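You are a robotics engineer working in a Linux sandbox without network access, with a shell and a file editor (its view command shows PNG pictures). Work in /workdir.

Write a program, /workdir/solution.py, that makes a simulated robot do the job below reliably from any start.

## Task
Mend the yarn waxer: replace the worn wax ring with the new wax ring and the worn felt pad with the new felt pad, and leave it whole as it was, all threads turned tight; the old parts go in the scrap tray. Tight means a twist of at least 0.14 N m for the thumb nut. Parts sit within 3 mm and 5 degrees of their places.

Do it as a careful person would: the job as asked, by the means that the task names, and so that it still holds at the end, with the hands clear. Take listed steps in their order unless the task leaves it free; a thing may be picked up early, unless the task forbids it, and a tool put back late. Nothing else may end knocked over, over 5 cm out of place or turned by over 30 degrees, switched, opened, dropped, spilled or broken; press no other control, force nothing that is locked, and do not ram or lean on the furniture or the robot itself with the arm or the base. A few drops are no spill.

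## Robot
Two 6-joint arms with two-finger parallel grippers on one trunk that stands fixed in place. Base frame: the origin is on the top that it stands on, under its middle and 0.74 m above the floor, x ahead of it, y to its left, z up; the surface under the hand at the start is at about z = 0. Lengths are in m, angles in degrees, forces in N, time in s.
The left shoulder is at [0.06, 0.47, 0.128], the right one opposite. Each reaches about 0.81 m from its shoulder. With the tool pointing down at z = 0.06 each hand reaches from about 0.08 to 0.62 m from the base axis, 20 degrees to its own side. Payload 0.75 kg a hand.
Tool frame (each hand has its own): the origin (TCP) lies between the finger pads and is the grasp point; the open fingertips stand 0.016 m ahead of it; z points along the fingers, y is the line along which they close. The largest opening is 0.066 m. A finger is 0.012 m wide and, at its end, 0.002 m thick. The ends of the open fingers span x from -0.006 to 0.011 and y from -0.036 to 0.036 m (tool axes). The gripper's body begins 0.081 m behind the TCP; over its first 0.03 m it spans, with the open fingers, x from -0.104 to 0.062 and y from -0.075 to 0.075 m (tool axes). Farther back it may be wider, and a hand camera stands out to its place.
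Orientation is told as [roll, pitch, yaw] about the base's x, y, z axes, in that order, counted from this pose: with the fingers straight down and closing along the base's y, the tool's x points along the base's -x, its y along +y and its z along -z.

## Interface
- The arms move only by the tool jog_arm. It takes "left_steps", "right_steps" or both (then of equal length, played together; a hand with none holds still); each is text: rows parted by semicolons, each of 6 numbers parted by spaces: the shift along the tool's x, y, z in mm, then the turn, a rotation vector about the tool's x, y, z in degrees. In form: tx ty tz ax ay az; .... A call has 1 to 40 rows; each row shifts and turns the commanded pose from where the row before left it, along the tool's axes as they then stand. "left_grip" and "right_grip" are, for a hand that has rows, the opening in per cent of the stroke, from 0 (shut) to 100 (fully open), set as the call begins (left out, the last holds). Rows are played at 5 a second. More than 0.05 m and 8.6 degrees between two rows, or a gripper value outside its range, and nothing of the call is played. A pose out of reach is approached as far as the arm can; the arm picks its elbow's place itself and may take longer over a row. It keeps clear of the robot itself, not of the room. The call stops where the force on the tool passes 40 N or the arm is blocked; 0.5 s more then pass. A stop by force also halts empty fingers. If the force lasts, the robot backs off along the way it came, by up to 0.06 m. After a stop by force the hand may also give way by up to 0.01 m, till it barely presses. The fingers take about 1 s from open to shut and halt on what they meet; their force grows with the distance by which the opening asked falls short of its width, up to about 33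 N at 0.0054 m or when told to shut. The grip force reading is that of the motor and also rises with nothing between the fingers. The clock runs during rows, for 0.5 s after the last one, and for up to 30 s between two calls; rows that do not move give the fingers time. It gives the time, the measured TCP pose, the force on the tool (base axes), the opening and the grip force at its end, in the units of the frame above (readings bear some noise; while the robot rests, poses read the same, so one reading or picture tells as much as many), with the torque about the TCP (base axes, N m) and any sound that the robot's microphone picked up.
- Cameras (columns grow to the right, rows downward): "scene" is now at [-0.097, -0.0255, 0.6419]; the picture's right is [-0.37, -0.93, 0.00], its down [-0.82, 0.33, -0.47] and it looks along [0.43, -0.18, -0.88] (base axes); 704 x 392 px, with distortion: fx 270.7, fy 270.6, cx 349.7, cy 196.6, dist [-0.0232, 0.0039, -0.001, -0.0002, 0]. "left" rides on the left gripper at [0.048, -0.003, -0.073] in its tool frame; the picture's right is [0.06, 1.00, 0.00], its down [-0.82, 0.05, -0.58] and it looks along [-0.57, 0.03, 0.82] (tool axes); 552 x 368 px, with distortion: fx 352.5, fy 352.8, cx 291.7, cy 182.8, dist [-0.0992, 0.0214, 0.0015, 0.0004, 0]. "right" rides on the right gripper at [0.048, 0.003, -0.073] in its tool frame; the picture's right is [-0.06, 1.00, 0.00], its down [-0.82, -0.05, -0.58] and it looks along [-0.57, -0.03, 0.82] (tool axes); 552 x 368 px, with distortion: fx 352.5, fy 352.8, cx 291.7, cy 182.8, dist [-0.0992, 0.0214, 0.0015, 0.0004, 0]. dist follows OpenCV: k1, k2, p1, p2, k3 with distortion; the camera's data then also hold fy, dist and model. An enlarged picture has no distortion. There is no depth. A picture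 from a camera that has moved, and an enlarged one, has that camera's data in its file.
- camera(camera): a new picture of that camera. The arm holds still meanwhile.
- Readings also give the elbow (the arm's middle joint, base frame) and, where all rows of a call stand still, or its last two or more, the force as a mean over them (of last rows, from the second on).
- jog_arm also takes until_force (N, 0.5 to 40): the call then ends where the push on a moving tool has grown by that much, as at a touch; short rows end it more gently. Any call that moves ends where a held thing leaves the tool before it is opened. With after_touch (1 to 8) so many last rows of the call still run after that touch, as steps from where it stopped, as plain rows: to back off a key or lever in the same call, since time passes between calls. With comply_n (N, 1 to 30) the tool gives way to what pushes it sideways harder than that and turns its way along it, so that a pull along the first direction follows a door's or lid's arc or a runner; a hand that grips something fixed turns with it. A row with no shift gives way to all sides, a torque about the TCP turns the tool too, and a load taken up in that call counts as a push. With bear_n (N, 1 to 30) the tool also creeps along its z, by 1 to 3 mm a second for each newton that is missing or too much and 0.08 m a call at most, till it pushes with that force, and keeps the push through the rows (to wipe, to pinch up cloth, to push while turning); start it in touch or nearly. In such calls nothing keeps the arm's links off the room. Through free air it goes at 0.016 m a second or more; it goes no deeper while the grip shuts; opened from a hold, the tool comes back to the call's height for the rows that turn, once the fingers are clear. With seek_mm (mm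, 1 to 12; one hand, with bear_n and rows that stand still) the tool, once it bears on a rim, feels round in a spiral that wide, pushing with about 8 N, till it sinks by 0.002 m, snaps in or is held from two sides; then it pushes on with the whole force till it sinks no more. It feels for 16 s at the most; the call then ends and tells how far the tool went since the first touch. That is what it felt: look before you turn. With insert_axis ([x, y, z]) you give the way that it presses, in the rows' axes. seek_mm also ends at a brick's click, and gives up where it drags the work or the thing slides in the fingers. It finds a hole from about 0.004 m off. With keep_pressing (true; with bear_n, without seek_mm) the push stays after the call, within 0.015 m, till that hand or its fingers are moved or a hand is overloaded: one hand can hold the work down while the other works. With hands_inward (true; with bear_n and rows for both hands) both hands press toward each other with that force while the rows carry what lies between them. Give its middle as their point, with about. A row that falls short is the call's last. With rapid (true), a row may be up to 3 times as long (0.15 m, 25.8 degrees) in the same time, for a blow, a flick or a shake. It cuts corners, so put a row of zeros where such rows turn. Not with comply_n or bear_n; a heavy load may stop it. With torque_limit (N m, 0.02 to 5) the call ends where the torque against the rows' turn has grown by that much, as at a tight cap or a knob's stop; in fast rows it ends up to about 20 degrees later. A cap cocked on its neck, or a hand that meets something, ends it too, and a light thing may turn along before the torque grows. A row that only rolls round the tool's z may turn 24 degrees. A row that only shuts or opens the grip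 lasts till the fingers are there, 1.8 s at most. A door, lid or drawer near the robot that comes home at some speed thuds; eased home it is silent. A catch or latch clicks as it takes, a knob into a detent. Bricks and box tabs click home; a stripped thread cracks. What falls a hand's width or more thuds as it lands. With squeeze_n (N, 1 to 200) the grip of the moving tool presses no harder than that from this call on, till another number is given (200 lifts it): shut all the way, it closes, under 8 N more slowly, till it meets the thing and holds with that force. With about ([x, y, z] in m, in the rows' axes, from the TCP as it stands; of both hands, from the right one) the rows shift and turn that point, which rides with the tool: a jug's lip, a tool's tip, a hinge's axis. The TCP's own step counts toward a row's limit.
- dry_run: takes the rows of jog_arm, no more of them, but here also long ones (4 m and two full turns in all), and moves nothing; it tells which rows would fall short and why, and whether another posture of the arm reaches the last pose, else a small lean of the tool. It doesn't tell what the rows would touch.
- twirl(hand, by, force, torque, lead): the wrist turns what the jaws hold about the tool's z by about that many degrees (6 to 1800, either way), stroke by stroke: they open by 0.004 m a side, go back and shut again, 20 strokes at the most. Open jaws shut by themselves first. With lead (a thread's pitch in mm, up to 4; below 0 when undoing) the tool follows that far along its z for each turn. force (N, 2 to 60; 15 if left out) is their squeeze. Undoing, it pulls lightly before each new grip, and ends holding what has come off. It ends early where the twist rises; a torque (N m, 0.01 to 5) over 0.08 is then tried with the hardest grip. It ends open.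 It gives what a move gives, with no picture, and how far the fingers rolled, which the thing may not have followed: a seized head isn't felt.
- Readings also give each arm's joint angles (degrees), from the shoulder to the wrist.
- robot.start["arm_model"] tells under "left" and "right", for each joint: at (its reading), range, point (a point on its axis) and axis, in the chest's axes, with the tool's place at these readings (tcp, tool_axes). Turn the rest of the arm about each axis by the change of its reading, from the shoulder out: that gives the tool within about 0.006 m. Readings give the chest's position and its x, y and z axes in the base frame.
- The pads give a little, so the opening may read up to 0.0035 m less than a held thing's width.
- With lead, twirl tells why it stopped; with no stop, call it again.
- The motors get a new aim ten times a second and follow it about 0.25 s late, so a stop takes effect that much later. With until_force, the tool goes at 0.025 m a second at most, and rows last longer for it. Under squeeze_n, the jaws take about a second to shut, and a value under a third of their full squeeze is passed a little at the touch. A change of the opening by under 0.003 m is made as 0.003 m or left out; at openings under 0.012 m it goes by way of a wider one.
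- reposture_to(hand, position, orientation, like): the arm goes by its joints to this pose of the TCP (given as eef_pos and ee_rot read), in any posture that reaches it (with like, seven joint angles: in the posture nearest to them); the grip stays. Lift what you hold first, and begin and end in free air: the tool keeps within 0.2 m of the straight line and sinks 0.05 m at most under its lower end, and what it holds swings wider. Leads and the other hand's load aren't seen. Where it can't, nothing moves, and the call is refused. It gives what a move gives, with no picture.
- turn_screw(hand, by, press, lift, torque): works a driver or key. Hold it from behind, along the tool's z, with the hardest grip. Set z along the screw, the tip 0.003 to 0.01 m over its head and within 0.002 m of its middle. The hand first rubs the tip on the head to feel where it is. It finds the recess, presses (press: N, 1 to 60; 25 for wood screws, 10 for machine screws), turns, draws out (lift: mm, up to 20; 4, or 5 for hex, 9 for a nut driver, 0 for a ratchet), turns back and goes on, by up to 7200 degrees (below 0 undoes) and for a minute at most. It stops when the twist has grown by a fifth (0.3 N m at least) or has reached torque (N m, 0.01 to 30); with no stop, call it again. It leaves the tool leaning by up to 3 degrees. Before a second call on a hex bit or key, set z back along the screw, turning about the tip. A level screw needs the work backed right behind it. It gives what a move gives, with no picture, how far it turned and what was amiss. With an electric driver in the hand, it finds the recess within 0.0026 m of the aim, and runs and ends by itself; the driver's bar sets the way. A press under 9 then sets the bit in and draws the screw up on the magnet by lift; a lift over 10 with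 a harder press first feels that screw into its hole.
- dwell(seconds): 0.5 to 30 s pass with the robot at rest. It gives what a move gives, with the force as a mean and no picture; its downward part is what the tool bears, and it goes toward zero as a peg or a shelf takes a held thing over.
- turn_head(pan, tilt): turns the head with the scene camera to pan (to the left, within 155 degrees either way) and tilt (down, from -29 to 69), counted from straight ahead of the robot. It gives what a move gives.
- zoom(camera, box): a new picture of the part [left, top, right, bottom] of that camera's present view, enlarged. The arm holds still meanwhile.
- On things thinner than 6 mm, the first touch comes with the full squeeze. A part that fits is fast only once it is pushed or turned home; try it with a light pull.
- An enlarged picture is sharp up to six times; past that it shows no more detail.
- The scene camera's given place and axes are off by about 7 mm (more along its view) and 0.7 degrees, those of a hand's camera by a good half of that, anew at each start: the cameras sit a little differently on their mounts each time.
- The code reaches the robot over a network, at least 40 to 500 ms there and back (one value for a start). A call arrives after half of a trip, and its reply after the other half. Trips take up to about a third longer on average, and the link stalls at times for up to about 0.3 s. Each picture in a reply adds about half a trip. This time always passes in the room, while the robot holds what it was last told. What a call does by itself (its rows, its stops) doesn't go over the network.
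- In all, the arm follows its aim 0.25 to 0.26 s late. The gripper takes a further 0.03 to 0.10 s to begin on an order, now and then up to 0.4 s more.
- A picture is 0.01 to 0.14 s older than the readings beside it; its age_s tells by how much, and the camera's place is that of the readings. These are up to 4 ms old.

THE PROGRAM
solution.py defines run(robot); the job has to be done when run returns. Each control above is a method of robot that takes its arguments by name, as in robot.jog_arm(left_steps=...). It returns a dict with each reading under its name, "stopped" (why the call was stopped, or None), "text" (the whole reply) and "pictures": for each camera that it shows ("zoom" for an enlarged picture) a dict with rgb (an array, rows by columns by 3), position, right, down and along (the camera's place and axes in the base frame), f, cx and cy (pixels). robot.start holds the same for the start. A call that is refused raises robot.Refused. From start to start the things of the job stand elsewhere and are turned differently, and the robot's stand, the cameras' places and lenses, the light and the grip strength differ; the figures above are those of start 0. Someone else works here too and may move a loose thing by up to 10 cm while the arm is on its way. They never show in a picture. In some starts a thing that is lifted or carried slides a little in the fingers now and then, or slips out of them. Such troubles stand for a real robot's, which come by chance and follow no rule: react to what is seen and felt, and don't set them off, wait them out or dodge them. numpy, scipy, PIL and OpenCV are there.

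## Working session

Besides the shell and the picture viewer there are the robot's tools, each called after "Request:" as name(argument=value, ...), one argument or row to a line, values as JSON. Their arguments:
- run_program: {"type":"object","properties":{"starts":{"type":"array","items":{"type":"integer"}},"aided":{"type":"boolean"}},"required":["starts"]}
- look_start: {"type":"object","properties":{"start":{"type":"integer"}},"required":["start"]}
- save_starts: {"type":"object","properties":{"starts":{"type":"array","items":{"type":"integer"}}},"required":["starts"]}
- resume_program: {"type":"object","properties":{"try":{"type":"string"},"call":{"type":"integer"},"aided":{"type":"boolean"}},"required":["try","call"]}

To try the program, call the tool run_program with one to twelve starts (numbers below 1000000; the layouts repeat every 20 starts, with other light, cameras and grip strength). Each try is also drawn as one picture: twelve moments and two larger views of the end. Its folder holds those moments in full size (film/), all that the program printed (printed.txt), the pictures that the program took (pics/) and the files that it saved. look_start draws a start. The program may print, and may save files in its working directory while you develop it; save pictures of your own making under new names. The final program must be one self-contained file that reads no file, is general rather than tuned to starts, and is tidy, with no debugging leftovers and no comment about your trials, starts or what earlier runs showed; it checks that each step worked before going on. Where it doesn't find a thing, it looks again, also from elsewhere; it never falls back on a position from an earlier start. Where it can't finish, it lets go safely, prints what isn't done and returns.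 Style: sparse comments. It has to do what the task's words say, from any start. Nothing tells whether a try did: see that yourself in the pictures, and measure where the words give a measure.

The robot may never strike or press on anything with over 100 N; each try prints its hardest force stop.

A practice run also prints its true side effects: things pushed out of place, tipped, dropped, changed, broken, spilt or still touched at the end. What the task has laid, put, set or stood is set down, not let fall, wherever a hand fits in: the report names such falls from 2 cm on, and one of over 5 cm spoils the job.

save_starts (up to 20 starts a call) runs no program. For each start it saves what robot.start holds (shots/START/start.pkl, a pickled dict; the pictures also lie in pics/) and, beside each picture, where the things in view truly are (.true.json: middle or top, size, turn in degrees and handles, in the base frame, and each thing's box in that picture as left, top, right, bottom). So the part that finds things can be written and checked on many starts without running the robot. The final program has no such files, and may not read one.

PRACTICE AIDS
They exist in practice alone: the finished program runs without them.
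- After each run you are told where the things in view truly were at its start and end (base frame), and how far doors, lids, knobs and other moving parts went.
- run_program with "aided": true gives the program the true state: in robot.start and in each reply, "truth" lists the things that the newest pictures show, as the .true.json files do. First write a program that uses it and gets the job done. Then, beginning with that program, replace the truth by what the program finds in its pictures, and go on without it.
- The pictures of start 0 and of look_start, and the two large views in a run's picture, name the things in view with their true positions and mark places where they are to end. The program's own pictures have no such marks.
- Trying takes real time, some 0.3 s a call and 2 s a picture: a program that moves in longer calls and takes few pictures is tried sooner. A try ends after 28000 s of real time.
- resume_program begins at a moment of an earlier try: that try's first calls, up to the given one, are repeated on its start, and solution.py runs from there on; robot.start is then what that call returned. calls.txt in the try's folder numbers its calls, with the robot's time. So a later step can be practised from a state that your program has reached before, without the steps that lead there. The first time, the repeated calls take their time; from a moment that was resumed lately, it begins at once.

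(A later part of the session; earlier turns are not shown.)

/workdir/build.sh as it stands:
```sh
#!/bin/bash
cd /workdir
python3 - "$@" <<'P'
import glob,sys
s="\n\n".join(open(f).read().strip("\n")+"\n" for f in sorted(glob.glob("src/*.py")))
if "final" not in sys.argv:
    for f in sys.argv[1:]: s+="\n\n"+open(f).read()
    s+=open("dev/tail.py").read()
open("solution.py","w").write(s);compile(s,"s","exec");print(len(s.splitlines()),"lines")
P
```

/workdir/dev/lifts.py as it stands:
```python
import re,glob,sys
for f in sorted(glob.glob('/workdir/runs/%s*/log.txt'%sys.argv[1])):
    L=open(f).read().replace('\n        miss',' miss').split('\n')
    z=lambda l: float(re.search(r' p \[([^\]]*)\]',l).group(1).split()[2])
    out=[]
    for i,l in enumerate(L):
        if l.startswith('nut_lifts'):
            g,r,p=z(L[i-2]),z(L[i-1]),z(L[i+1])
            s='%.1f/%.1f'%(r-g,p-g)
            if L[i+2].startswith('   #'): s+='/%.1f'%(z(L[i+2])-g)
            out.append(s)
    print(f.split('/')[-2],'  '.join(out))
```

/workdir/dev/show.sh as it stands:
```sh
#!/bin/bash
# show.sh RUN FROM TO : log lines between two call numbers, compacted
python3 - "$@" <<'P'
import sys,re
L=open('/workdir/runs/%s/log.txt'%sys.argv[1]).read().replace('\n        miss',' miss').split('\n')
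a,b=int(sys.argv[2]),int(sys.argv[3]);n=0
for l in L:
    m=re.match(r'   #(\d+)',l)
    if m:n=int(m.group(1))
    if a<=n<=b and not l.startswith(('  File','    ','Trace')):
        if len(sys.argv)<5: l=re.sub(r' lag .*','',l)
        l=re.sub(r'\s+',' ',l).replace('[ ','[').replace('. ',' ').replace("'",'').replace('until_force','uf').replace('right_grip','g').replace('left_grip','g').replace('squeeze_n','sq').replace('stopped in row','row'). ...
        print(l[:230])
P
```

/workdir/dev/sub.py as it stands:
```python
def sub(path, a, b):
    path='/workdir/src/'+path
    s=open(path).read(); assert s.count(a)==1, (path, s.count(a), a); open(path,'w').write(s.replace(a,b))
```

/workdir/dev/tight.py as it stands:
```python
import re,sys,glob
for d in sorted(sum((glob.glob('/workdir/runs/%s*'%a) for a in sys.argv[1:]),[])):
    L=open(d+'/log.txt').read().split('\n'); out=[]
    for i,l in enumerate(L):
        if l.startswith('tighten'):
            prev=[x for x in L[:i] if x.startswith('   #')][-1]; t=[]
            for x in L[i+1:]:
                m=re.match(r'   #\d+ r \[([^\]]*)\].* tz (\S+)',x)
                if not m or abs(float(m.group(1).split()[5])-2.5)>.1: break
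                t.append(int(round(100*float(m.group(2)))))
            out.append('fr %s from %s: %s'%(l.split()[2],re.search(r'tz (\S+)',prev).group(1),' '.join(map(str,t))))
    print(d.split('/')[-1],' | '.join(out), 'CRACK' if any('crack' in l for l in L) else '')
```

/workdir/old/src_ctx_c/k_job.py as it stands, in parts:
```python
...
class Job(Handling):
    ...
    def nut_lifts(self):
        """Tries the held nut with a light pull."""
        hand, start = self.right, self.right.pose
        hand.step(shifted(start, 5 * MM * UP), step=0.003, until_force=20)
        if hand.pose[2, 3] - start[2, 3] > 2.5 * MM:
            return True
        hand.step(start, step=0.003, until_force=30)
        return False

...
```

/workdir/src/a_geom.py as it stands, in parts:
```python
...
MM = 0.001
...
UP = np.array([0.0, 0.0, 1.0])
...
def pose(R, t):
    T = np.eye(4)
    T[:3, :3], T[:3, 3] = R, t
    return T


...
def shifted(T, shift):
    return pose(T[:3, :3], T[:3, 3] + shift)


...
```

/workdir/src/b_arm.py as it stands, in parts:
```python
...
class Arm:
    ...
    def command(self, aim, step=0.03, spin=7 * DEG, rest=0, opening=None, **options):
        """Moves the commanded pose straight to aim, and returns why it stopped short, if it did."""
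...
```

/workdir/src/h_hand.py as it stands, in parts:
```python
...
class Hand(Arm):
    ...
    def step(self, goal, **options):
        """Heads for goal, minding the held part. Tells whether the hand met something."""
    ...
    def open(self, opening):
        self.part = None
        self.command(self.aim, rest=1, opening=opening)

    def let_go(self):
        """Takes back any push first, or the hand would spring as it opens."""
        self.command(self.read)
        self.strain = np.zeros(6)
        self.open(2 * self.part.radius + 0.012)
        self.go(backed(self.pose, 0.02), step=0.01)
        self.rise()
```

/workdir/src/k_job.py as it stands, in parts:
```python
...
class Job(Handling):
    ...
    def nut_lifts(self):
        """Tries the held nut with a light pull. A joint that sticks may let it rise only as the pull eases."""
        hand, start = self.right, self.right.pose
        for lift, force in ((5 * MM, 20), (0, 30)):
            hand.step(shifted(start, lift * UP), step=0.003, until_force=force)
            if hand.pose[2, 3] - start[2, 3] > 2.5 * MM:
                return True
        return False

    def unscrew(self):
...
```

```bash
cd /workdir && cp -r src old/src_ctx_d && python3 - <<'P'
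exec(open('/workdir/dev/sub.py').read())
sub('h_hand.py', '''    def let_go(self):
        """Takes back any push first, or the hand would spring as it opens."""
        self.command(self.read)
        self.strain = np.zeros(6)
        self.open(''', '''    def relax(self):
        """Takes back any push or pull, or the hand would spring as it opens."""
        self.command(self.read)
        self.strain = np.zeros(6)

    def let_go(self):
        self.relax()
        self.open(''')
sub('k_job.py', '''        for lift, force in ((5 * MM, 20), (0, 30)):
            hand.step(shifted(start, lift * UP), step=0.003, until_force=force)
            if hand.pose[2, 3] - start[2, 3] > 2.5 * MM:
                return True
        return False
''', '''        hand.step(shifted(start, 5 * MM * UP), step=0.003, until_force=20)
        if hand.pose[2, 3] - start[2, 3] <= 2.5 * MM:
            hand.relax()
        return hand.pose[2, 3] - start[2, 3] > 2.5 * MM
''')
P
./build.sh
```

```text
1797 lines
```

Request:
run_program(
  starts=[62,63,64,65,66,67,68,69,70,71,72,74],
  aided=false,
)

```text
start 62: the program ran to its end; ended at 807 s after 560 calls; force stops 0; side effects: none; picture: runs/048_start62/film.png
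truly, at the start (base frame, m): yarn waxer middle [0.306, -0.087, 0.054], turned -93.0 degrees; porcelain disc middle [0.306, -0.087, 0.039], turned -93.0 degrees; wax ring middle [0.266, 0.207, 0.02], turned -88.0 degrees; porcelain disc middle [0.306, -0.087, 0.064], turned -93.0 degrees; felt pad middle [0.197, 0.245, 0.017], turned 179.0 degrees; brass weight middle [0.306, -0.087, 0.086], turned -93.0 degrees; thumb nut middle [0.306, -0.087, 0.105], turned -93.0 degrees; worn wax ring middle [0.306, -0.087, 0.052], turned -93.0 degrees; worn felt pad middle [0.306, -0.087, 0.073], turned -93.0 degrees; scrap tray top [0.284, -0.337, 0.004], turned -95.0 degrees; leaflet middle [0.518, -0.153, 0.133], turned -100.0 degrees; scrap tray middle [0.284, -0.337, 0.011], turned -95.0 degrees; waxer parts board middle [0.272, 0.242, 0.006], turned -98.0 degrees
truly, at the end (base frame, m): yarn waxer middle [0.306, -0.087, 0.054], turned -93.0 degrees; porcelain disc middle [0.307, -0.087, 0.039], turned -93.0 degrees; porcelain disc middle [0.306, -0.087, 0.064], turned -108.0 degrees; felt pad middle [0.306, -0.087, 0.073], turned 121.0 degrees; brass weight middle [0.306, -0.087, 0.086], turned -102.0 degrees; thumb nut middle [0.306, -0.087, 0.105], turned -145.0 degrees; worn wax ring middle [0.263, -0.358, 0.012], turned -120.0 degrees; worn felt pad middle [0.28, -0.312, 0.009], turned -98.0 degrees; scrap tray top [0.281, -0.334, 0.004], turned -96.0 degrees; scrap tray middle [0.281, -0.334, 0.011], turned -96.0 degrees; waxer parts board middle [0.272, 0.242, 0.006], turned -98.0 degrees; leaflet middle [0.518, -0.153, 0.133], turned -100.0 degrees
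Trouble: the thumb nut isn't where it was

start 63: the program ran to its end; ended at 863 s after 540 calls; force stops 0; side effects: none; picture: runs/048_start63/film.png
truly, at the start (base frame, m): yarn waxer middle [0.219, -0.12, 0.054], turned -106.0 degrees; porcelain disc middle [0.219, -0.12, 0.039], turned -106.0 degrees; wax ring middle [0.17, 0.129, 0.02], turned 136.0 degrees; porcelain disc middle [0.219, -0.12, 0.064], turned -106.0 degrees; felt pad middle [0.262, 0.141, 0.017], turned 138.0 degrees; brass weight middle [0.219, -0.12, 0.086], turned -106.0 degrees; thumb nut middle [0.219, -0.12, 0.105], turned -106.0 degrees; scrap tray top [0.218, -0.345, 0.004], turned -83.0 degrees; leaflet middle [0.431, -0.123, 0.133], turned -90.0 degrees; scrap tray middle [0.218, -0.345, 0.011], turned -83.0 degrees
truly, at the end (base frame, m): yarn waxer middle [0.219, -0.122, 0.054], turned -106.0 degrees; porcelain disc middle [0.219, -0.122, 0.039], turned -105.0 degrees; porcelain disc middle [0.219, -0.122, 0.064], turned -103.0 degrees; felt pad middle [0.219, -0.122, 0.073], turned 88.0 degrees; brass weight middle [0.219, -0.122, 0.086], turned -94.0 degrees; thumb nut middle [0.219, -0.122, 0.105], turned -161.0 degrees; worn wax ring middle [0.205, -0.371, 0.012], turned -138.0 degrees; worn felt pad middle [0.213, -0.321, 0.009], turned -92.0 degrees; scrap tray top [0.219, -0.347, 0.004], turned -83.0 degrees; scrap tray middle [0.219, -0.347, 0.011], turned -83.0 degrees; leaflet middle [0.431, -0.123, 0.133], turned -90.0 degrees; waxer parts board middle [0.198, 0.15, 0.006], turned -89.0 degrees

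start 64: the program ran to its end; ended at 869 s after 583 calls; force stops 0; side effects: none; picture: runs/048_start64/film.png
truly, at the start (base frame, m): yarn waxer middle [0.247, -0.045, 0.054], turned -107.0 degrees; porcelain disc middle [0.247, -0.045, 0.039], turned -107.0 degrees; wax ring middle [0.167, 0.247, 0.02], turned 174.0 degrees; porcelain disc middle [0.247, -0.045, 0.064], turned -107.0 degrees; felt pad middle [0.215, 0.211, 0.017], turned -118.0 degrees; brass weight middle [0.247, -0.045, 0.086], turned -107.0 degrees; thumb nut middle [0.247, -0.045, 0.105], turned -107.0 degrees; worn wax ring middle [0.247, -0.045, 0.052], turned -107.0 degrees; worn felt pad middle [0.247, -0.045, 0.073], turned -107.0 degrees; scrap tray top [0.246, -0.34, 0.004], turned -95.0 degrees; leaflet middle [0.478, -0.033, 0.133], turned -92.0 degrees; waxer parts board middle [0.231, 0.206, 0.006], turned -96.0 degrees; scrap tray middle [0.246, -0.34, 0.011], turned -95.0 degrees
truly, at the end (base frame, m): yarn waxer middle [0.247, -0.046, 0.054], turned -107.0 degrees; porcelain disc middle [0.246, -0.045, 0.039], turned -106.0 degrees; wax ring middle [0.247, -0.045, 0.052], turned 89.0 degrees; porcelain disc middle [0.247, -0.046, 0.064], turned -31.0 degrees; felt pad middle [0.247, -0.045, 0.073], turned 178.0 degrees; brass weight middle [0.247, -0.046, 0.086], turned -101.0 degrees; thumb nut middle [0.247, -0.046, 0.105], turned -174.0 degrees; worn wax ring middle [0.227, -0.365, 0.012], turned -142.0 degrees; worn felt pad middle [0.243, -0.317, 0.009], turned 173.0 degrees; scrap tray top [0.246, -0.341, 0.004], turned -95.0 degrees; scrap tray middle [0.246, -0.341, 0.011], turned -95.0 degrees; waxer parts board middle [0.231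, 0.206, 0.006], turned -96.0 degrees
Trouble: the worn felt pad slipped out of the fingers
Trouble: the new felt pad slipped out of the fingers

start 65: the program ran to its end; ended at 829 s after 527 calls; force stops 0; side effects: none; picture: runs/048_start65/film.png
truly, at the start (base frame, m): yarn waxer middle [0.26, 0.006, 0.054], turned -71.0 degrees; porcelain disc middle [0.26, 0.006, 0.039], turned -71.0 degrees; wax ring middle [0.246, 0.226, 0.02], turned -114.0 degrees; porcelain disc middle [0.26, 0.006, 0.064], turned -71.0 degrees; felt pad middle [0.417, 0.214, 0.017], turned -16.0 degrees; brass weight middle [0.26, 0.006, 0.086], turned -71.0 degrees; thumb nut middle [0.26, 0.006, 0.105], turned -71.0 degrees; worn felt pad middle [0.26, 0.006, 0.073], turned -71.0 degrees; scrap tray top [0.331, -0.267, 0.004], turned -87.0 degrees; waxer parts board middle [0.346, 0.273, 0.006], turned -87.0 degrees; scrap tray middle [0.331, -0.267, 0.011], turned -87.0 degrees; leaflet middle [0.606, -0.034, 0.133], turned -88.0 degrees
truly, at the end (base frame, m): yarn waxer middle [0.26, 0.006, 0.054], turned -71.0 degrees; porcelain disc middle [0.26, 0.006, 0.039], turned -71.0 degrees; porcelain disc middle [0.26, 0.006, 0.064], turned -129.0 degrees; felt pad middle [0.26, 0.007, 0.073], turned -36.0 degrees; brass weight middle [0.26, 0.006, 0.086], turned -46.0 degrees; thumb nut middle [0.26, 0.006, 0.105], turned 26.0 degrees; worn wax ring middle [0.316, -0.294, 0.012], turned -92.0 degrees; worn felt pad middle [0.325, -0.247, 0.009], turned -78.0 degrees; scrap tray top [0.33, -0.268, 0.004], turned -87.0 degrees; scrap tray middle [0.33, -0.268, 0.011], turned -87.0 degrees; waxer parts board middle [0.346, 0.273, 0.006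], turned -87.0 degrees
Trouble: the new felt pad isn't where it was

start 66: the program ran to its end; ended at 1004 s after 544 calls; force stops 0; side effects: none; picture: runs/048_start66/film.png
truly, at the start (base frame, m): yarn waxer middle [0.14, -0.02, 0.054], turned -77.0 degrees; porcelain disc middle [0.14, -0.02, 0.039], turned -77.0 degrees; wax ring middle [0.188, 0.223, 0.02], turned -39.0 degrees; porcelain disc middle [0.14, -0.02, 0.064], turned -77.0 degrees; felt pad middle [0.289, 0.212, 0.017], turned 121.0 degrees; brass weight middle [0.14, -0.02, 0.086], turned -77.0 degrees; thumb nut middle [0.14, -0.02, 0.105], turned -77.0 degrees; scrap tray top [0.209, -0.273, 0.004], turned -108.0 degrees; leaflet middle [0.497, -0.079, 0.133], turned -84.0 degrees; scrap tray middle [0.209, -0.273, 0.011], turned -108.0 degrees; waxer parts board middle [0.217, 0.26, 0.006], turned -73.0 degrees
truly, at the end (base frame, m): yarn waxer middle [0.14, -0.02, 0.054], turned -77.0 degrees; porcelain disc middle [0.14, -0.02, 0.039], turned -79.0 degrees; porcelain disc middle [0.14, -0.02, 0.064], turned -79.0 degrees; felt pad middle [0.14, -0.02, 0.073], turned 161.0 degrees; brass weight middle [0.14, -0.02, 0.086], turned -90.0 degrees; thumb nut middle [0.14, -0.02, 0.105], turned -163.0 degrees; worn wax ring middle [0.215, -0.302, 0.012], turned -40.0 degrees; worn felt pad middle [0.213, -0.254, 0.009], turned -96.0 degrees; scrap tray top [0.213, -0.271, 0.004], turned -108.0 degrees; scrap tray middle [0.213, -0.271, 0.011], turned -108.0 degrees; waxer parts board middle [0.217, 0.26, 0.006], turned -73.0 degrees; leaflet middle [0.497, -0.079, 0.133], turned -84.0 degrees
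Trouble: the new felt pad slipped out of the fingers

start 67: the program ran to its end; ended at 946 s after 513 calls; force stops 0; side effects: none; picture: runs/048_start67/film.png
truly, at the start (base frame, m): yarn waxer middle [0.205, -0.153, 0.054], turned -141.0 degrees; porcelain disc middle [0.205, -0.153, 0.039], turned -141.0 degrees; wax ring middle [0.146, 0.056, 0.02], turned -47.0 degrees; porcelain disc middle [0.205, -0.153, 0.064], turned -141.0 degrees; felt pad middle [0.212, 0.154, 0.017], turned -109.0 degrees; brass weight middle [0.205, -0.153, 0.086], turned -141.0 degrees; thumb nut middle [0.205, -0.153, 0.105], turned -141.0 degrees; worn felt pad middle [0.205, -0.153, 0.073], turned -141.0 degrees; scrap tray top [0.236, -0.427, 0.004], turned -93.0 degrees; scrap tray middle [0.236, -0.427, 0.011], turned -93.0 degrees; leaflet middle [0.494, -0.116, 0.133], turned -95.0 degrees
truly, at the end (base frame, m): yarn waxer middle [0.205, -0.154, 0.054], turned -141.0 degrees; porcelain disc middle [0.205, -0.154, 0.039], turned -141.0 degrees; wax ring middle [0.205, -0.154, 0.052], turned -57.0 degrees; porcelain disc middle [0.205, -0.154, 0.064], turned -141.0 degrees; felt pad middle [0.205, -0.154, 0.073], turned -75.0 degrees; brass weight middle [0.205, -0.154, 0.086], turned -138.0 degrees; thumb nut middle [0.205, -0.154, 0.105], turned 155.0 degrees; worn wax ring middle [0.248, -0.452, 0.012], turned -175.0 degrees; worn felt pad middle [0.219, -0.405, 0.009], turned -172.0 degrees; scrap tray top [0.237, -0.431, 0.004], turned -93.0 degrees; scrap tray middle [0.237, -0.431, 0.011], turned -93.0 degrees; leaflet middle [0.494, -0.116, 0.133], turned -95.0 degrees; waxer parts board middle [0.242, 0.123, 0.006],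 turned -94.0 degrees

start 68: the program ran to its end; ended at 862 s after 582 calls; force stops 0; side effects: none; picture: runs/048_start68/film.png
truly, at the start (base frame, m): yarn waxer middle [0.235, -0.049, 0.054], turned -72.0 degrees; porcelain disc middle [0.235, -0.049, 0.039], turned -72.0 degrees; wax ring middle [0.322, 0.202, 0.02], turned 91.0 degrees; porcelain disc middle [0.235, -0.049, 0.064], turned -72.0 degrees; felt pad middle [0.376, 0.202, 0.017], turned -30.0 degrees; brass weight middle [0.235, -0.049, 0.086], turned -72.0 degrees; thumb nut middle [0.235, -0.049, 0.105], turned -72.0 degrees; scrap tray top [0.361, -0.349, 0.004], turned -95.0 degrees; waxer parts board middle [0.337, 0.203, 0.006], turned -91.0 degrees; leaflet middle [0.588, -0.028, 0.133], turned -88.0 degrees; scrap tray middle [0.361, -0.349, 0.011], turned -95.0 degrees
truly, at the end (base frame, m): yarn waxer middle [0.235, -0.049, 0.054], turned -72.0 degrees; porcelain disc middle [0.235, -0.049, 0.039], turned -72.0 degrees; porcelain disc middle [0.235, -0.049, 0.064], turned -68.0 degrees; felt pad middle [0.235, -0.049, 0.073], turned -16.0 degrees; brass weight middle [0.235, -0.049, 0.086], turned -89.0 degrees; thumb nut middle [0.235, -0.049, 0.105], turned -136.0 degrees; worn wax ring middle [0.365, -0.324, 0.012], turned -107.0 degrees; worn felt pad middle [0.356, -0.373, 0.009], turned -93.0 degrees; scrap tray top [0.362, -0.349, 0.004], turned -95.0 degrees; scrap tray middle [0.362, -0.349, 0.011], turned -95.0 degrees; waxer parts board middle [0.337, 0.203, 0.006], turned -91.0 degrees
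Trouble: the brass weight slipped out of the fingers

start 69: the program ran to its end; ended at 927 s after 565 calls; force stops 0; side effects: none; picture: runs/048_start69/film.png
truly, at the start (base frame, m): yarn waxer middle [0.345, -0.089, 0.054], turned -81.0 degrees; porcelain disc middle [0.345, -0.089, 0.039], turned -81.0 degrees; wax ring middle [0.207, 0.18, 0.02], turned -176.0 degrees; porcelain disc middle [0.345, -0.089, 0.064], turned -81.0 degrees; felt pad middle [0.315, 0.181, 0.017], turned 137.0 degrees; brass weight middle [0.345, -0.089, 0.086], turned -81.0 degrees; thumb nut middle [0.345, -0.089, 0.105], turned -81.0 degrees; worn wax ring middle [0.345, -0.089, 0.052], turned -81.0 degrees; worn felt pad middle [0.345, -0.089, 0.073], turned -81.0 degrees; scrap tray top [0.263, -0.303, 0.004], turned -84.0 degrees; waxer parts board middle [0.279, 0.212, 0.006], turned -97.0 degrees; leaflet middle [0.551, -0.144, 0.133], turned -92.0 degrees; scrap tray middle [0.263, -0.303, 0.011], turned -84.0 degrees
truly, at the end (base frame, m): yarn waxer middle [0.345, -0.089, 0.054], turned -81.0 degrees; porcelain disc middle [0.345, -0.089, 0.039], turned -81.0 degrees; wax ring middle [0.345, -0.089, 0.052], turned 147.0 degrees; porcelain disc middle [0.345, -0.09, 0.064], turned -83.0 degrees; felt pad middle [0.345, -0.089, 0.073], turned 72.0 degrees; brass weight middle [0.345, -0.09, 0.086], turned -81.0 degrees; thumb nut middle [0.345, -0.089, 0.105], turned 95.0 degrees; worn wax ring middle [0.257, -0.282, 0.012], turned -75.0 degrees; worn felt pad middle [0.262, -0.333, 0.009], turned -73.0 degrees; scrap tray top [0.262, -0.303, 0.004], turned -84.0 degrees; scrap tray middle [0.262, -0.303, 0.011], turned -84.0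 degrees; waxer parts board middle [0.279, 0.212, 0.006], turned -97.0 degrees; leaflet middle [0.551, -0.144, 0.133], turned -92.0 degrees

start 70: the program ran to its end; ended at 919 s after 543 calls; force stops 0; side effects: none; picture: runs/048_start70/film.png
truly, at the start (base frame, m): yarn waxer middle [0.197, -0.051, 0.054], turned -41.0 degrees; porcelain disc middle [0.197, -0.051, 0.039], turned -41.0 degrees; wax ring middle [0.228, 0.192, 0.02], turned 177.0 degrees; porcelain disc middle [0.197, -0.051, 0.064], turned -41.0 degrees; felt pad middle [0.406, 0.189, 0.017], turned 130.0 degrees; brass weight middle [0.197, -0.051, 0.086], turned -41.0 degrees; thumb nut middle [0.197, -0.051, 0.105], turned -41.0 degrees; worn felt pad middle [0.197, -0.051, 0.073], turned -41.0 degrees; scrap tray top [0.346, -0.301, 0.004], turned -70.0 degrees; scrap tray middle [0.346, -0.301, 0.011], turned -70.0 degrees; waxer parts board middle [0.332, 0.267, 0.006], turned -91.0 degrees; leaflet middle [0.595, 0.088, 0.133], turned -93.0 degrees
truly, at the end (base frame, m): yarn waxer middle [0.196, -0.052, 0.054], turned -41.0 degrees; porcelain disc middle [0.196, -0.052, 0.039], turned -41.0 degrees; porcelain disc middle [0.196, -0.052, 0.064], turned -38.0 degrees; felt pad middle [0.196, -0.052, 0.073], turned 51.0 degrees; brass weight middle [0.196, -0.052, 0.086], turned -41.0 degrees; thumb nut middle [0.196, -0.052, 0.105], turned -98.0 degrees; worn wax ring middle [0.366, -0.323, 0.012], turned -126.0 degrees; worn felt pad middle [0.333, -0.286, 0.009], turned -38.0 degrees; scrap tray top [0.346, -0.301, 0.004], turned -70.0 degrees; scrap tray middle [0.346, -0.301, 0.011], turned -70.0 degrees; waxer parts board middle [0.332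, 0.274, 0.006], turned -89.0 degrees

start 71: the program ran to its end; ended at 899 s after 576 calls; force stops 0; side effects: none; picture: runs/048_start71/film.png
truly, at the start (base frame, m): yarn waxer middle [0.337, -0.121, 0.054], turned -79.0 degrees; porcelain disc middle [0.337, -0.121, 0.039], turned -79.0 degrees; wax ring middle [0.293, 0.199, 0.02], turned -111.0 degrees; porcelain disc middle [0.337, -0.121, 0.064], turned -79.0 degrees; felt pad middle [0.379, 0.242, 0.017], turned 165.0 degrees; brass weight middle [0.337, -0.121, 0.086], turned -79.0 degrees; thumb nut middle [0.337, -0.121, 0.105], turned -79.0 degrees; worn wax ring middle [0.337, -0.121, 0.052], turned -79.0 degrees; worn felt pad middle [0.337, -0.121, 0.073], turned -79.0 degrees; scrap tray top [0.309, -0.368, 0.004], turned -86.0 degrees; waxer parts board middle [0.333, 0.202, 0.006], turned -76.0 degrees; leaflet middle [0.556, -0.193, 0.133], turned -81.0 degrees; scrap tray middle [0.309, -0.368, 0.011], turned -86.0 degrees
truly, at the end (base frame, m): yarn waxer middle [0.336, -0.121, 0.054], turned -79.0 degrees; porcelain disc middle [0.336, -0.121, 0.039], turned -79.0 degrees; wax ring middle [0.336, -0.121, 0.052], turned 158.0 degrees; porcelain disc middle [0.336, -0.121, 0.064], turned -81.0 degrees; felt pad middle [0.336, -0.121, 0.073], turned 75.0 degrees; brass weight middle [0.336, -0.121, 0.086], turned -60.0 degrees; thumb nut middle [0.336, -0.121, 0.105], turned -136.0 degrees; worn wax ring middle [0.321, -0.394, 0.012], turned -164.0 degrees; worn felt pad middle [0.299, -0.35, 0.009], turned -70.0 degrees; scrap tray top [0.308, -0.369, 0.004], turned -86.0 degrees; scrap tray middle [0.308, -0.369, 0.011], turned -86.0 degrees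; waxer parts board middle [0.333, 0.202, 0.006], turned -76.0 degrees; leaflet middle [0.556, -0.193, 0.133], turned -81.0 degrees
Trouble: the brass weight slipped out of the fingers
Trouble: the new wax ring isn't where it was

start 72: the program ran to its end; ended at 838 s after 562 calls; force stops 0; side effects: none; picture: runs/048_start72/film.png
truly, at the start (base frame, m): yarn waxer middle [0.253, -0.028, 0.054], turned -103.0 degrees; porcelain disc middle [0.253, -0.028, 0.039], turned -103.0 degrees; wax ring middle [0.347, 0.214, 0.02], turned 107.0 degrees; porcelain disc middle [0.253, -0.028, 0.064], turned -103.0 degrees; felt pad middle [0.229, 0.268, 0.013], turned -104.0 degrees; brass weight middle [0.253, -0.028, 0.086], turned -103.0 degrees; thumb nut middle [0.253, -0.028, 0.105], turned -103.0 degrees; scrap tray top [0.303, -0.27, 0.004], turned -107.0 degrees; waxer parts board middle [0.345, 0.255, 0.006], turned -90.0 degrees; scrap tray middle [0.303, -0.27, 0.011], turned -107.0 degrees; leaflet middle [0.585, 0.035, 0.133], turned -85.0 degrees
truly, at the end (base frame, m): yarn waxer middle [0.252, -0.029, 0.054], turned -103.0 degrees; porcelain disc middle [0.253, -0.028, 0.039], turned -102.0 degrees; porcelain disc middle [0.252, -0.028, 0.064], turned -98.0 degrees; felt pad middle [0.252, -0.028, 0.073], turned 131.0 degrees; brass weight middle [0.252, -0.029, 0.086], turned -92.0 degrees; thumb nut middle [0.252, -0.029, 0.105], turned -154.0 degrees; worn wax ring middle [0.294, -0.298, 0.012], turned -137.0 degrees; worn felt pad middle [0.309, -0.251, 0.009], turned -113.0 degrees; scrap tray top [0.304, -0.269, 0.004], turned -107.0 degrees; scrap tray middle [0.304, -0.269, 0.011], turned -107.0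 degrees; waxer parts board middle [0.346, 0.255, 0.006], turned -90.0 degrees

start 74: the program ran to its end; ended at 872 s after 557 calls; force stops 0; side effects: none; picture: runs/048_start74/film.png
truly, at the start (base frame, m): yarn waxer middle [0.177, -0.093, 0.054], turned -60.0 degrees; porcelain disc middle [0.177, -0.093, 0.039], turned -60.0 degrees; wax ring middle [0.171, 0.152, 0.02], turned -25.0 degrees; porcelain disc middle [0.177, -0.093, 0.064], turned -60.0 degrees; felt pad middle [0.252, 0.131, 0.017], turned -95.0 degrees; brass weight middle [0.177, -0.093, 0.086], turned -60.0 degrees; thumb nut middle [0.177, -0.093, 0.105], turned -60.0 degrees; worn felt pad middle [0.177, -0.093, 0.073], turned -60.0 degrees; scrap tray top [0.253, -0.38, 0.004], turned -92.0 degrees; scrap tray middle [0.253, -0.38, 0.011], turned -92.0 degrees; leaflet middle [0.501, -0.112, 0.133], turned -88.0 degrees; waxer parts board middle [0.23, 0.17, 0.006], turned -101.0 degrees
truly, at the end (base frame, m): yarn waxer middle [0.177, -0.093, 0.054], turned -60.0 degrees; porcelain disc middle [0.177, -0.093, 0.039], turned -60.0 degrees; porcelain disc middle [0.176, -0.093, 0.064], turned -62.0 degrees; felt pad middle [0.177, -0.093, 0.073], turned -2.0 degrees; brass weight middle [0.176, -0.093, 0.086], turned -57.0 degrees; thumb nut middle [0.177, -0.093, 0.105], turned -152.0 degrees; worn wax ring middle [0.234, -0.402, 0.012], turned -105.0 degrees; worn felt pad middle [0.248, -0.355, 0.009], turned -7.0 degrees; scrap tray top [0.253, -0.38, 0.004], turned -92.0 degrees; scrap tray middle [0.253, -0.38, 0.011], turned -92.0 degrees; waxer parts board middle [0.23, 0.17, 0.006], turned -101.0 degrees; leaflet middle [0.501,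 -0.112, 0.133], turned -88.0 degrees
Trouble: the fingers met something beside the new felt pad
```

```bash
cd /workdir && python3 dev/tight.py 048; grep TROUBLE runs/048*/log.txt; python3 dev/lifts.py 048; n=$(grep -o 'TROUBLE the fingers met.*#[0-9]*' runs/048_start74/log.txt | grep -o '[0-9]*$'); dev/show.sh 048_start74 $((n-12)) $((n+25)) | cut -c1-220
```

```text
048_start62 fr 0.05 from -0.16: 10 20 25 26 27 29 
048_start63 fr 0.03 from -0.21: 12 25 26 29 
048_start64 fr 0.04 from -0.18: 15 21 23 26 23 23 35 
048_start65 fr 0.04 from -0.24: 12 30 25 
048_start66 fr 0.04 from -0.17: 9 22 25 24 28 29 
048_start67 fr 0.05 from -0.15: 10 29 24 25 30 
048_start68 fr 0.03 from -0.23: 13 19 29 32 
048_start69 fr 0.03 from -0.23: 11 22 25 32 
048_start70 fr 0.05 from -0.23: 14 23 30 25 
048_start71 fr 0.02 from -0.29: 7 25 27 
048_start72 fr 0.03 from -0.17: 11 12 18 24 27 22 24 23 29 
048_start74 fr 0.04 from -0.17: 16 18 24 24 29 
runs/048_start62/log.txt:TROUBLE the thumb nut isn't where it was (after #410)
runs/048_start64/log.txt:TROUBLE the worn felt pad slipped out of the fingers (after #165)
runs/048_start64/log.txt:TROUBLE the new felt pad slipped out of the fingers (after #340)
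runs/048_start65/log.txt:TROUBLE the new felt pad isn't where it was (after #313)
runs/048_start66/log.txt:TROUBLE the new felt pad slipped out of the fingers (after #292)
runs/048_start68/log.txt:TROUBLE the brass weight slipped out of the fingers (after #393)
runs/048_start71/log.txt:TROUBLE the brass weight slipped out of the fingers (after #138)
runs/048_start71/log.txt:TROUBLE the new wax ring isn't where it was (after #265)
runs/048_start74/log.txt:TROUBLE the fingers met something beside the new felt pad (after #346)
048_start62 0.8/9.2
048_start63 0.3/6.6
048_start64 0.2/3.8
048_start65 0.6/0.7/0.7  0.4/9.1
048_start66 0.8/5.7
048_start67 0.2/5.4
048_start68 0.3/4.0
048_start69 0.4/2.3/4.5
048_start70 0.3/4.7
048_start71 0.3/1.9/2.8
048_start72 0.5/6.8
048_start74 0.6/7.1
 #334 l [-98.6 451.2 -63.4 5 -11.5 15.6] p [291 459.7 211.5] F [3.9 -1.1 0.5] tz 0.01 w 44.2/0.1 miss [-6.6 -3.4 1.8]
 #335 r [-165.7 402 64.3 -1 1.3 -60.6] {g: 100.0} p [262.3 -12.5 152.2] F [-4 -7.2 -2.5] tz -0.01 w 65.8/0.1 miss [1.1 1.8 -3 ]
 #336 r [5.5 -2.3 82.5 -0.2 0.4 0.3] {uf: 20} p [261.2 -13.7 75.3] F [1.2 1.7 2.3] tz 0.00 w 65.8/0.0 miss [-0.1 0.7 1.4]
 #337 camera {camera: right}
 find[337] identify new felt pad 3 score 0.79 at [271.9 -2.6 -1.6] moved [0.9 -2.3 -1.6] tilt 1 -true [nan nan nan]
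 find[337] identify new felt pad 66 score 1.04 at [274.2 0.8 -4.9] moved [3.2 -0.4 -10.1] tilt 23 -true [nan nan nan]
 #338 r [-3.8 2.7 -94.9 -0.2 -1.6 -0.3] p [261.4 -12.6 150.3] F [0.5 1.8 -3.4] tz 0.02 w 65.8/0.0 miss [-0.1 1.9 -4.9]
 #339 r [11.2 -2 -1.8 1.6 -23.1 1 ] p [259.1 -23.4 157.1] F [2.8 7.4 0.5] tz -0.04 w 65.8/0.2 miss [0.6 -2.7 2.2]
 #340 r [41.3 1.7 94.1 0.3 1.3 -0.3] {uf: 20} p [258.4 -22.3 66.4] F [-0.9 0 1.4] tz -0.03 w 65.8/0.1 miss [-0.6 -1.2 2.2]
close_on right new felt pad (after #340)
 #341 r [-6.4 -2.2 36.5 -0.4 -0.4 1.1] {uf: 20, g: 72.16} p [266.5 -8 31.6] F [-1.4 -5.6 1.4] tz 0.01 w 47.2/0.0 miss [-0.8 1.3 0.8]
 #342 camera {camera: right}
 find[342] measure new felt pad 1 score 0.42 at [274.5 0.4 -4.5] moved [0.3 -0.4 0.4] tilt 25 -true [nan nan nan]
 #343 r [7.9 -3.8 9.7 -2.3 -0.5 -0.2] {uf: 12} p [269.9 -7.7 24.1] F [0.1 0.6 2.3] tz 0.03 w 47.2/0.1 miss [-0.5 0.8 0.3]
 #344 r [-0.7 -0.6 5.1 -0 -0.3 -0 ] {uf: 12} p [270.5 -8.4 19.6] F [-3.6 -6.3 8.5] tz -0.11 w 47.2/0.0 miss [-0.9 -2 0.8]
 #345 r [-6.4 0.6 5.1 0 -1 -0.3] {uf: 12} p [271.2 -6.2 19.8] F [1.5 5 1.2] tz -0.03 w 47.0/0.1 STOP touch miss [-1.2 -1.6 5.5]
 #346 r [0.9 -0.6 9.5 0.1 0.2 -0.3] {uf: 12} p [271.5 -5.7 19.7] F [0.7 2.5 2.7] tz -0.07 w 47.2/0.0 STOP touch miss [-0.9 -1.1 5.4]
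TROUBLE the fingers met something beside the new felt pad (after #346)
recover new felt pad (after #346)
survey (after #346)
 #347 r [-62.1 8.2 -129 -0.6 -0.8 0.2] p [270.3 -6.4 149.1] F [0.1 0.3 -3.2] tz 0.03 w 47.2/0.1 miss [-0.3 -1.2 -6 ]
 #348 r [170.1 -392.4 -137.8 15.6 20.3 57.6] p [301 -467.4 210.5] F [-3.3 0 -3.4] tz 0.00 w 47.2/0.1 miss [1.5 0.1 1.3]
 #349 zoom {camera: scene, box: [102, 85, 611, 305]}
 #350 zoom {camera: scene, box: [310, 159, 447, 278]}
 waxer[350] True share 0.98 [177.1 -93.1 -0.1] tilt 0.03 -true 
 survey True [252.5 -380 ] [230 170.]
look_for new felt pad (after #350)
 find[350] find_on_spindle new felt pad 13 score -0.00 at [176.9 -93.1 78.9] moved [-0.2 -0 10 ] tilt 0 -true [nan nan nan]
spot new felt pad (after #350)
 #351 zoom {camera: scene, box: [312, 162, 358, 207]}
 find[351] identify new felt pad 3 score 1.08 at [269.6 -2.5 1.9] moved [-2.4 0.8 1.9] tilt 2 -true [nan nan nan]
 find[351] identify new felt pad 66 score 1.15 at [272.2 -2.5 -2.2] moved [0.2 -0.7 -7.5] tilt 3 -true [nan nan nan]
install new felt pad (after #351)
fetch new felt pad (after #351)
pick right new felt pad (after #351)
 #352 r [-156.7 406.5 61.3 0.5 -0.7 -60 ] {g: 100.0} p [253.6 -17.1 158.3] F [-3.5 -7.2 -2.6] tz -0.02 w 66.0/0.1 miss [-3.8 -0.4 3.3]
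 #353 r [3 -4.1 88.7 -0.7 0.4 0.6] {uf: 20} p [257.8 -16.8 73 ] F [0.1 0.3 3.1] tz -0.01 w 66.0/0.0 miss [0.3 0 -0.9]
 #354 camera {camera: right}
 find[354] identify new felt pad 3 score 0.75 at [271.5 -3.5 -0.1] moved [2 -1 -0.1] tilt 1 -true [nan nan nan]
 find[354] identify new felt pad 66 score 0.94 at [272.4 -2.5 -1.8] moved [3 -1.5 -7.1] tilt 7 -true [nan nan nan]
close_on right new felt pad (after #354)
 #355 r [-24.5 -2 32.4 -1.6 -0.7 0.3] {uf: 20, g: 72.16} p [270.6 -0 36.4] F [-2.7 -6.7 0.4] tz 0.04 w 47.5/0.1 miss [-1 0.9 -1 ]
 #356 camera {camera: right}
 find[356] measure new felt pad 1 score 0.86 at [271.7 -3.3 -0.6] moved [0.2 0.2 -0.6] tilt 2 -true [nan nan nan]
 #357 r [2.3 -0.7 0.7 -0.2 -1.8 -0.1] {uf: 12} p [271.3 -0.5 25.9] F [2.9 8.5 -1.1] tz 0.01 w 47.5/0.1 miss [-0.2 0.6 -3 ]
 #358 r [0.4 -0.5 2.6 0.5 -0.4 -0.3] {uf: 12} p [272.6 -2 21.1] F [4.1 8.6 -1.9] tz -0.02 w 47.5/0.1 miss [0.9 -1.1 -2.3]
 #359 r [-1.2 1.5 10.6 0.1 0.8 0 ] {uf: 12} p [272.6 -2.1 20.7] F [-2.4 -6.3 -0.5] tz -0.01 w 47.5/0.0 miss [0.8 -1.3 2.3]
 #360 r [-0.4 1.2 2.4 -0 0.2 -0 ] p [272.4 1 20.3] F [-3 -6.1 -0.3] tz 0.00 w 47.5/0.0 miss [0.6 1.8 1.9]
 #361 r [5.3 -1.2 4.5 0 1 -0 ] p [271.8 -0.3 18.8] F [0.5 0.2 1.4] tz 0.03 w 47.5/0.0 miss [-0 0.5 0.4]
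 #362 r [0 0 0 0 0 0.] {sq: 1.8, g: 0.0} p [271.2 -1.8 17.3] F [1.7 3.2 3.3] tz 0.01 w 29.0/1.8 
 #363 r [-7.3 1.2 -35.1 -0.2 -1.8 -0.1] p [270.9 -1.3 34.6] F [1.1 0.1 -3.8] tz 0.00 w 29.0/1.9 miss [-0.2 0.5 -2.7]
 #364 camera {camera: right}
 find[364] measure_hold new felt pad 15 score 1.16 at [272.7 -2.3 15.6] moved [0.9 1.3 -1.5] tilt 7 -true [nan nan nan]
 find[364] measure_hold new felt pad 1 score 1.09 at [272.6 -2.5 15.8] moved [0.8 1.2 -1.3] tilt 5 -true [nan nan nan]
put_on right (after #364)
bring_over_stud right (after #364)
 #365 r [-3.8 1.6 -108.5 0.1 1.3 -0.3] p [271.3 0.5 148 ] F [-1.1 -1.3 -3.3] tz 0.01 w 29.0/1.9 miss [0.1 2.3 -7.2]
 #366 r [128.3 46.1 -14.1 -1.1 0.1 -12 ] p [174.9 -93.5 163.1] F [1.8 7.1 1.1] tz 0.01 w 29.0/1.7 miss [-0.4 -1.2 8.3]
 #367 r [-4.9 -1.1 23 0.8 5.6 -0 ] {uf: 20} p [175.2 -92.8 145.2] F [-2.5 -5.4 -1.8] tz 0.01 w 29.0/2.1 miss [-0.4 -1.5 0.7]
 #368 camera {camera: right}
 find[368] measure_hold new felt pad 15 score 1.06 at [177.2 -95.3 126.8] moved [0 0 -0.1] tilt 0 -true [nan nan nan]
 find[368] measure_hold new felt pad 1 score 1.03 at [177.2 -95.3 126.8] moved [0 0 -0.1] tilt 0 -true [nan nan nan]
 waxer[368] True share 1.00 [176.7 -93.2 0 ] tilt 0.03 -true 
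 #369 r [-2.4 1.1 8.2 -0.1 0.1 0 ] {uf: 12} p [175.3 -89 140.4] F [0.1 -0.9 1.7] tz -0.02 w 29.0/1.7 miss [0.3 2.3 1.7]
 #370 r [3.8 -1.1 8.6 -0.1 0.9 0.2] {uf: 12} p [174.7 -91.4 132.9] F [1.1 0.8 2.7] tz 0.02 w 29.0/1.7 miss [-0.3 -0.1 -0.8]
 #371 r [-0.3 -0.4 3 -0.1 -0.1 0.1] {uf: 12} p [174.4 -91.2 130.6] F [0.3 -0.1 2.4] tz -0.02 w 29.0/1.8 miss [-0.6 0.1 0.9]
slide right (after #371)
```

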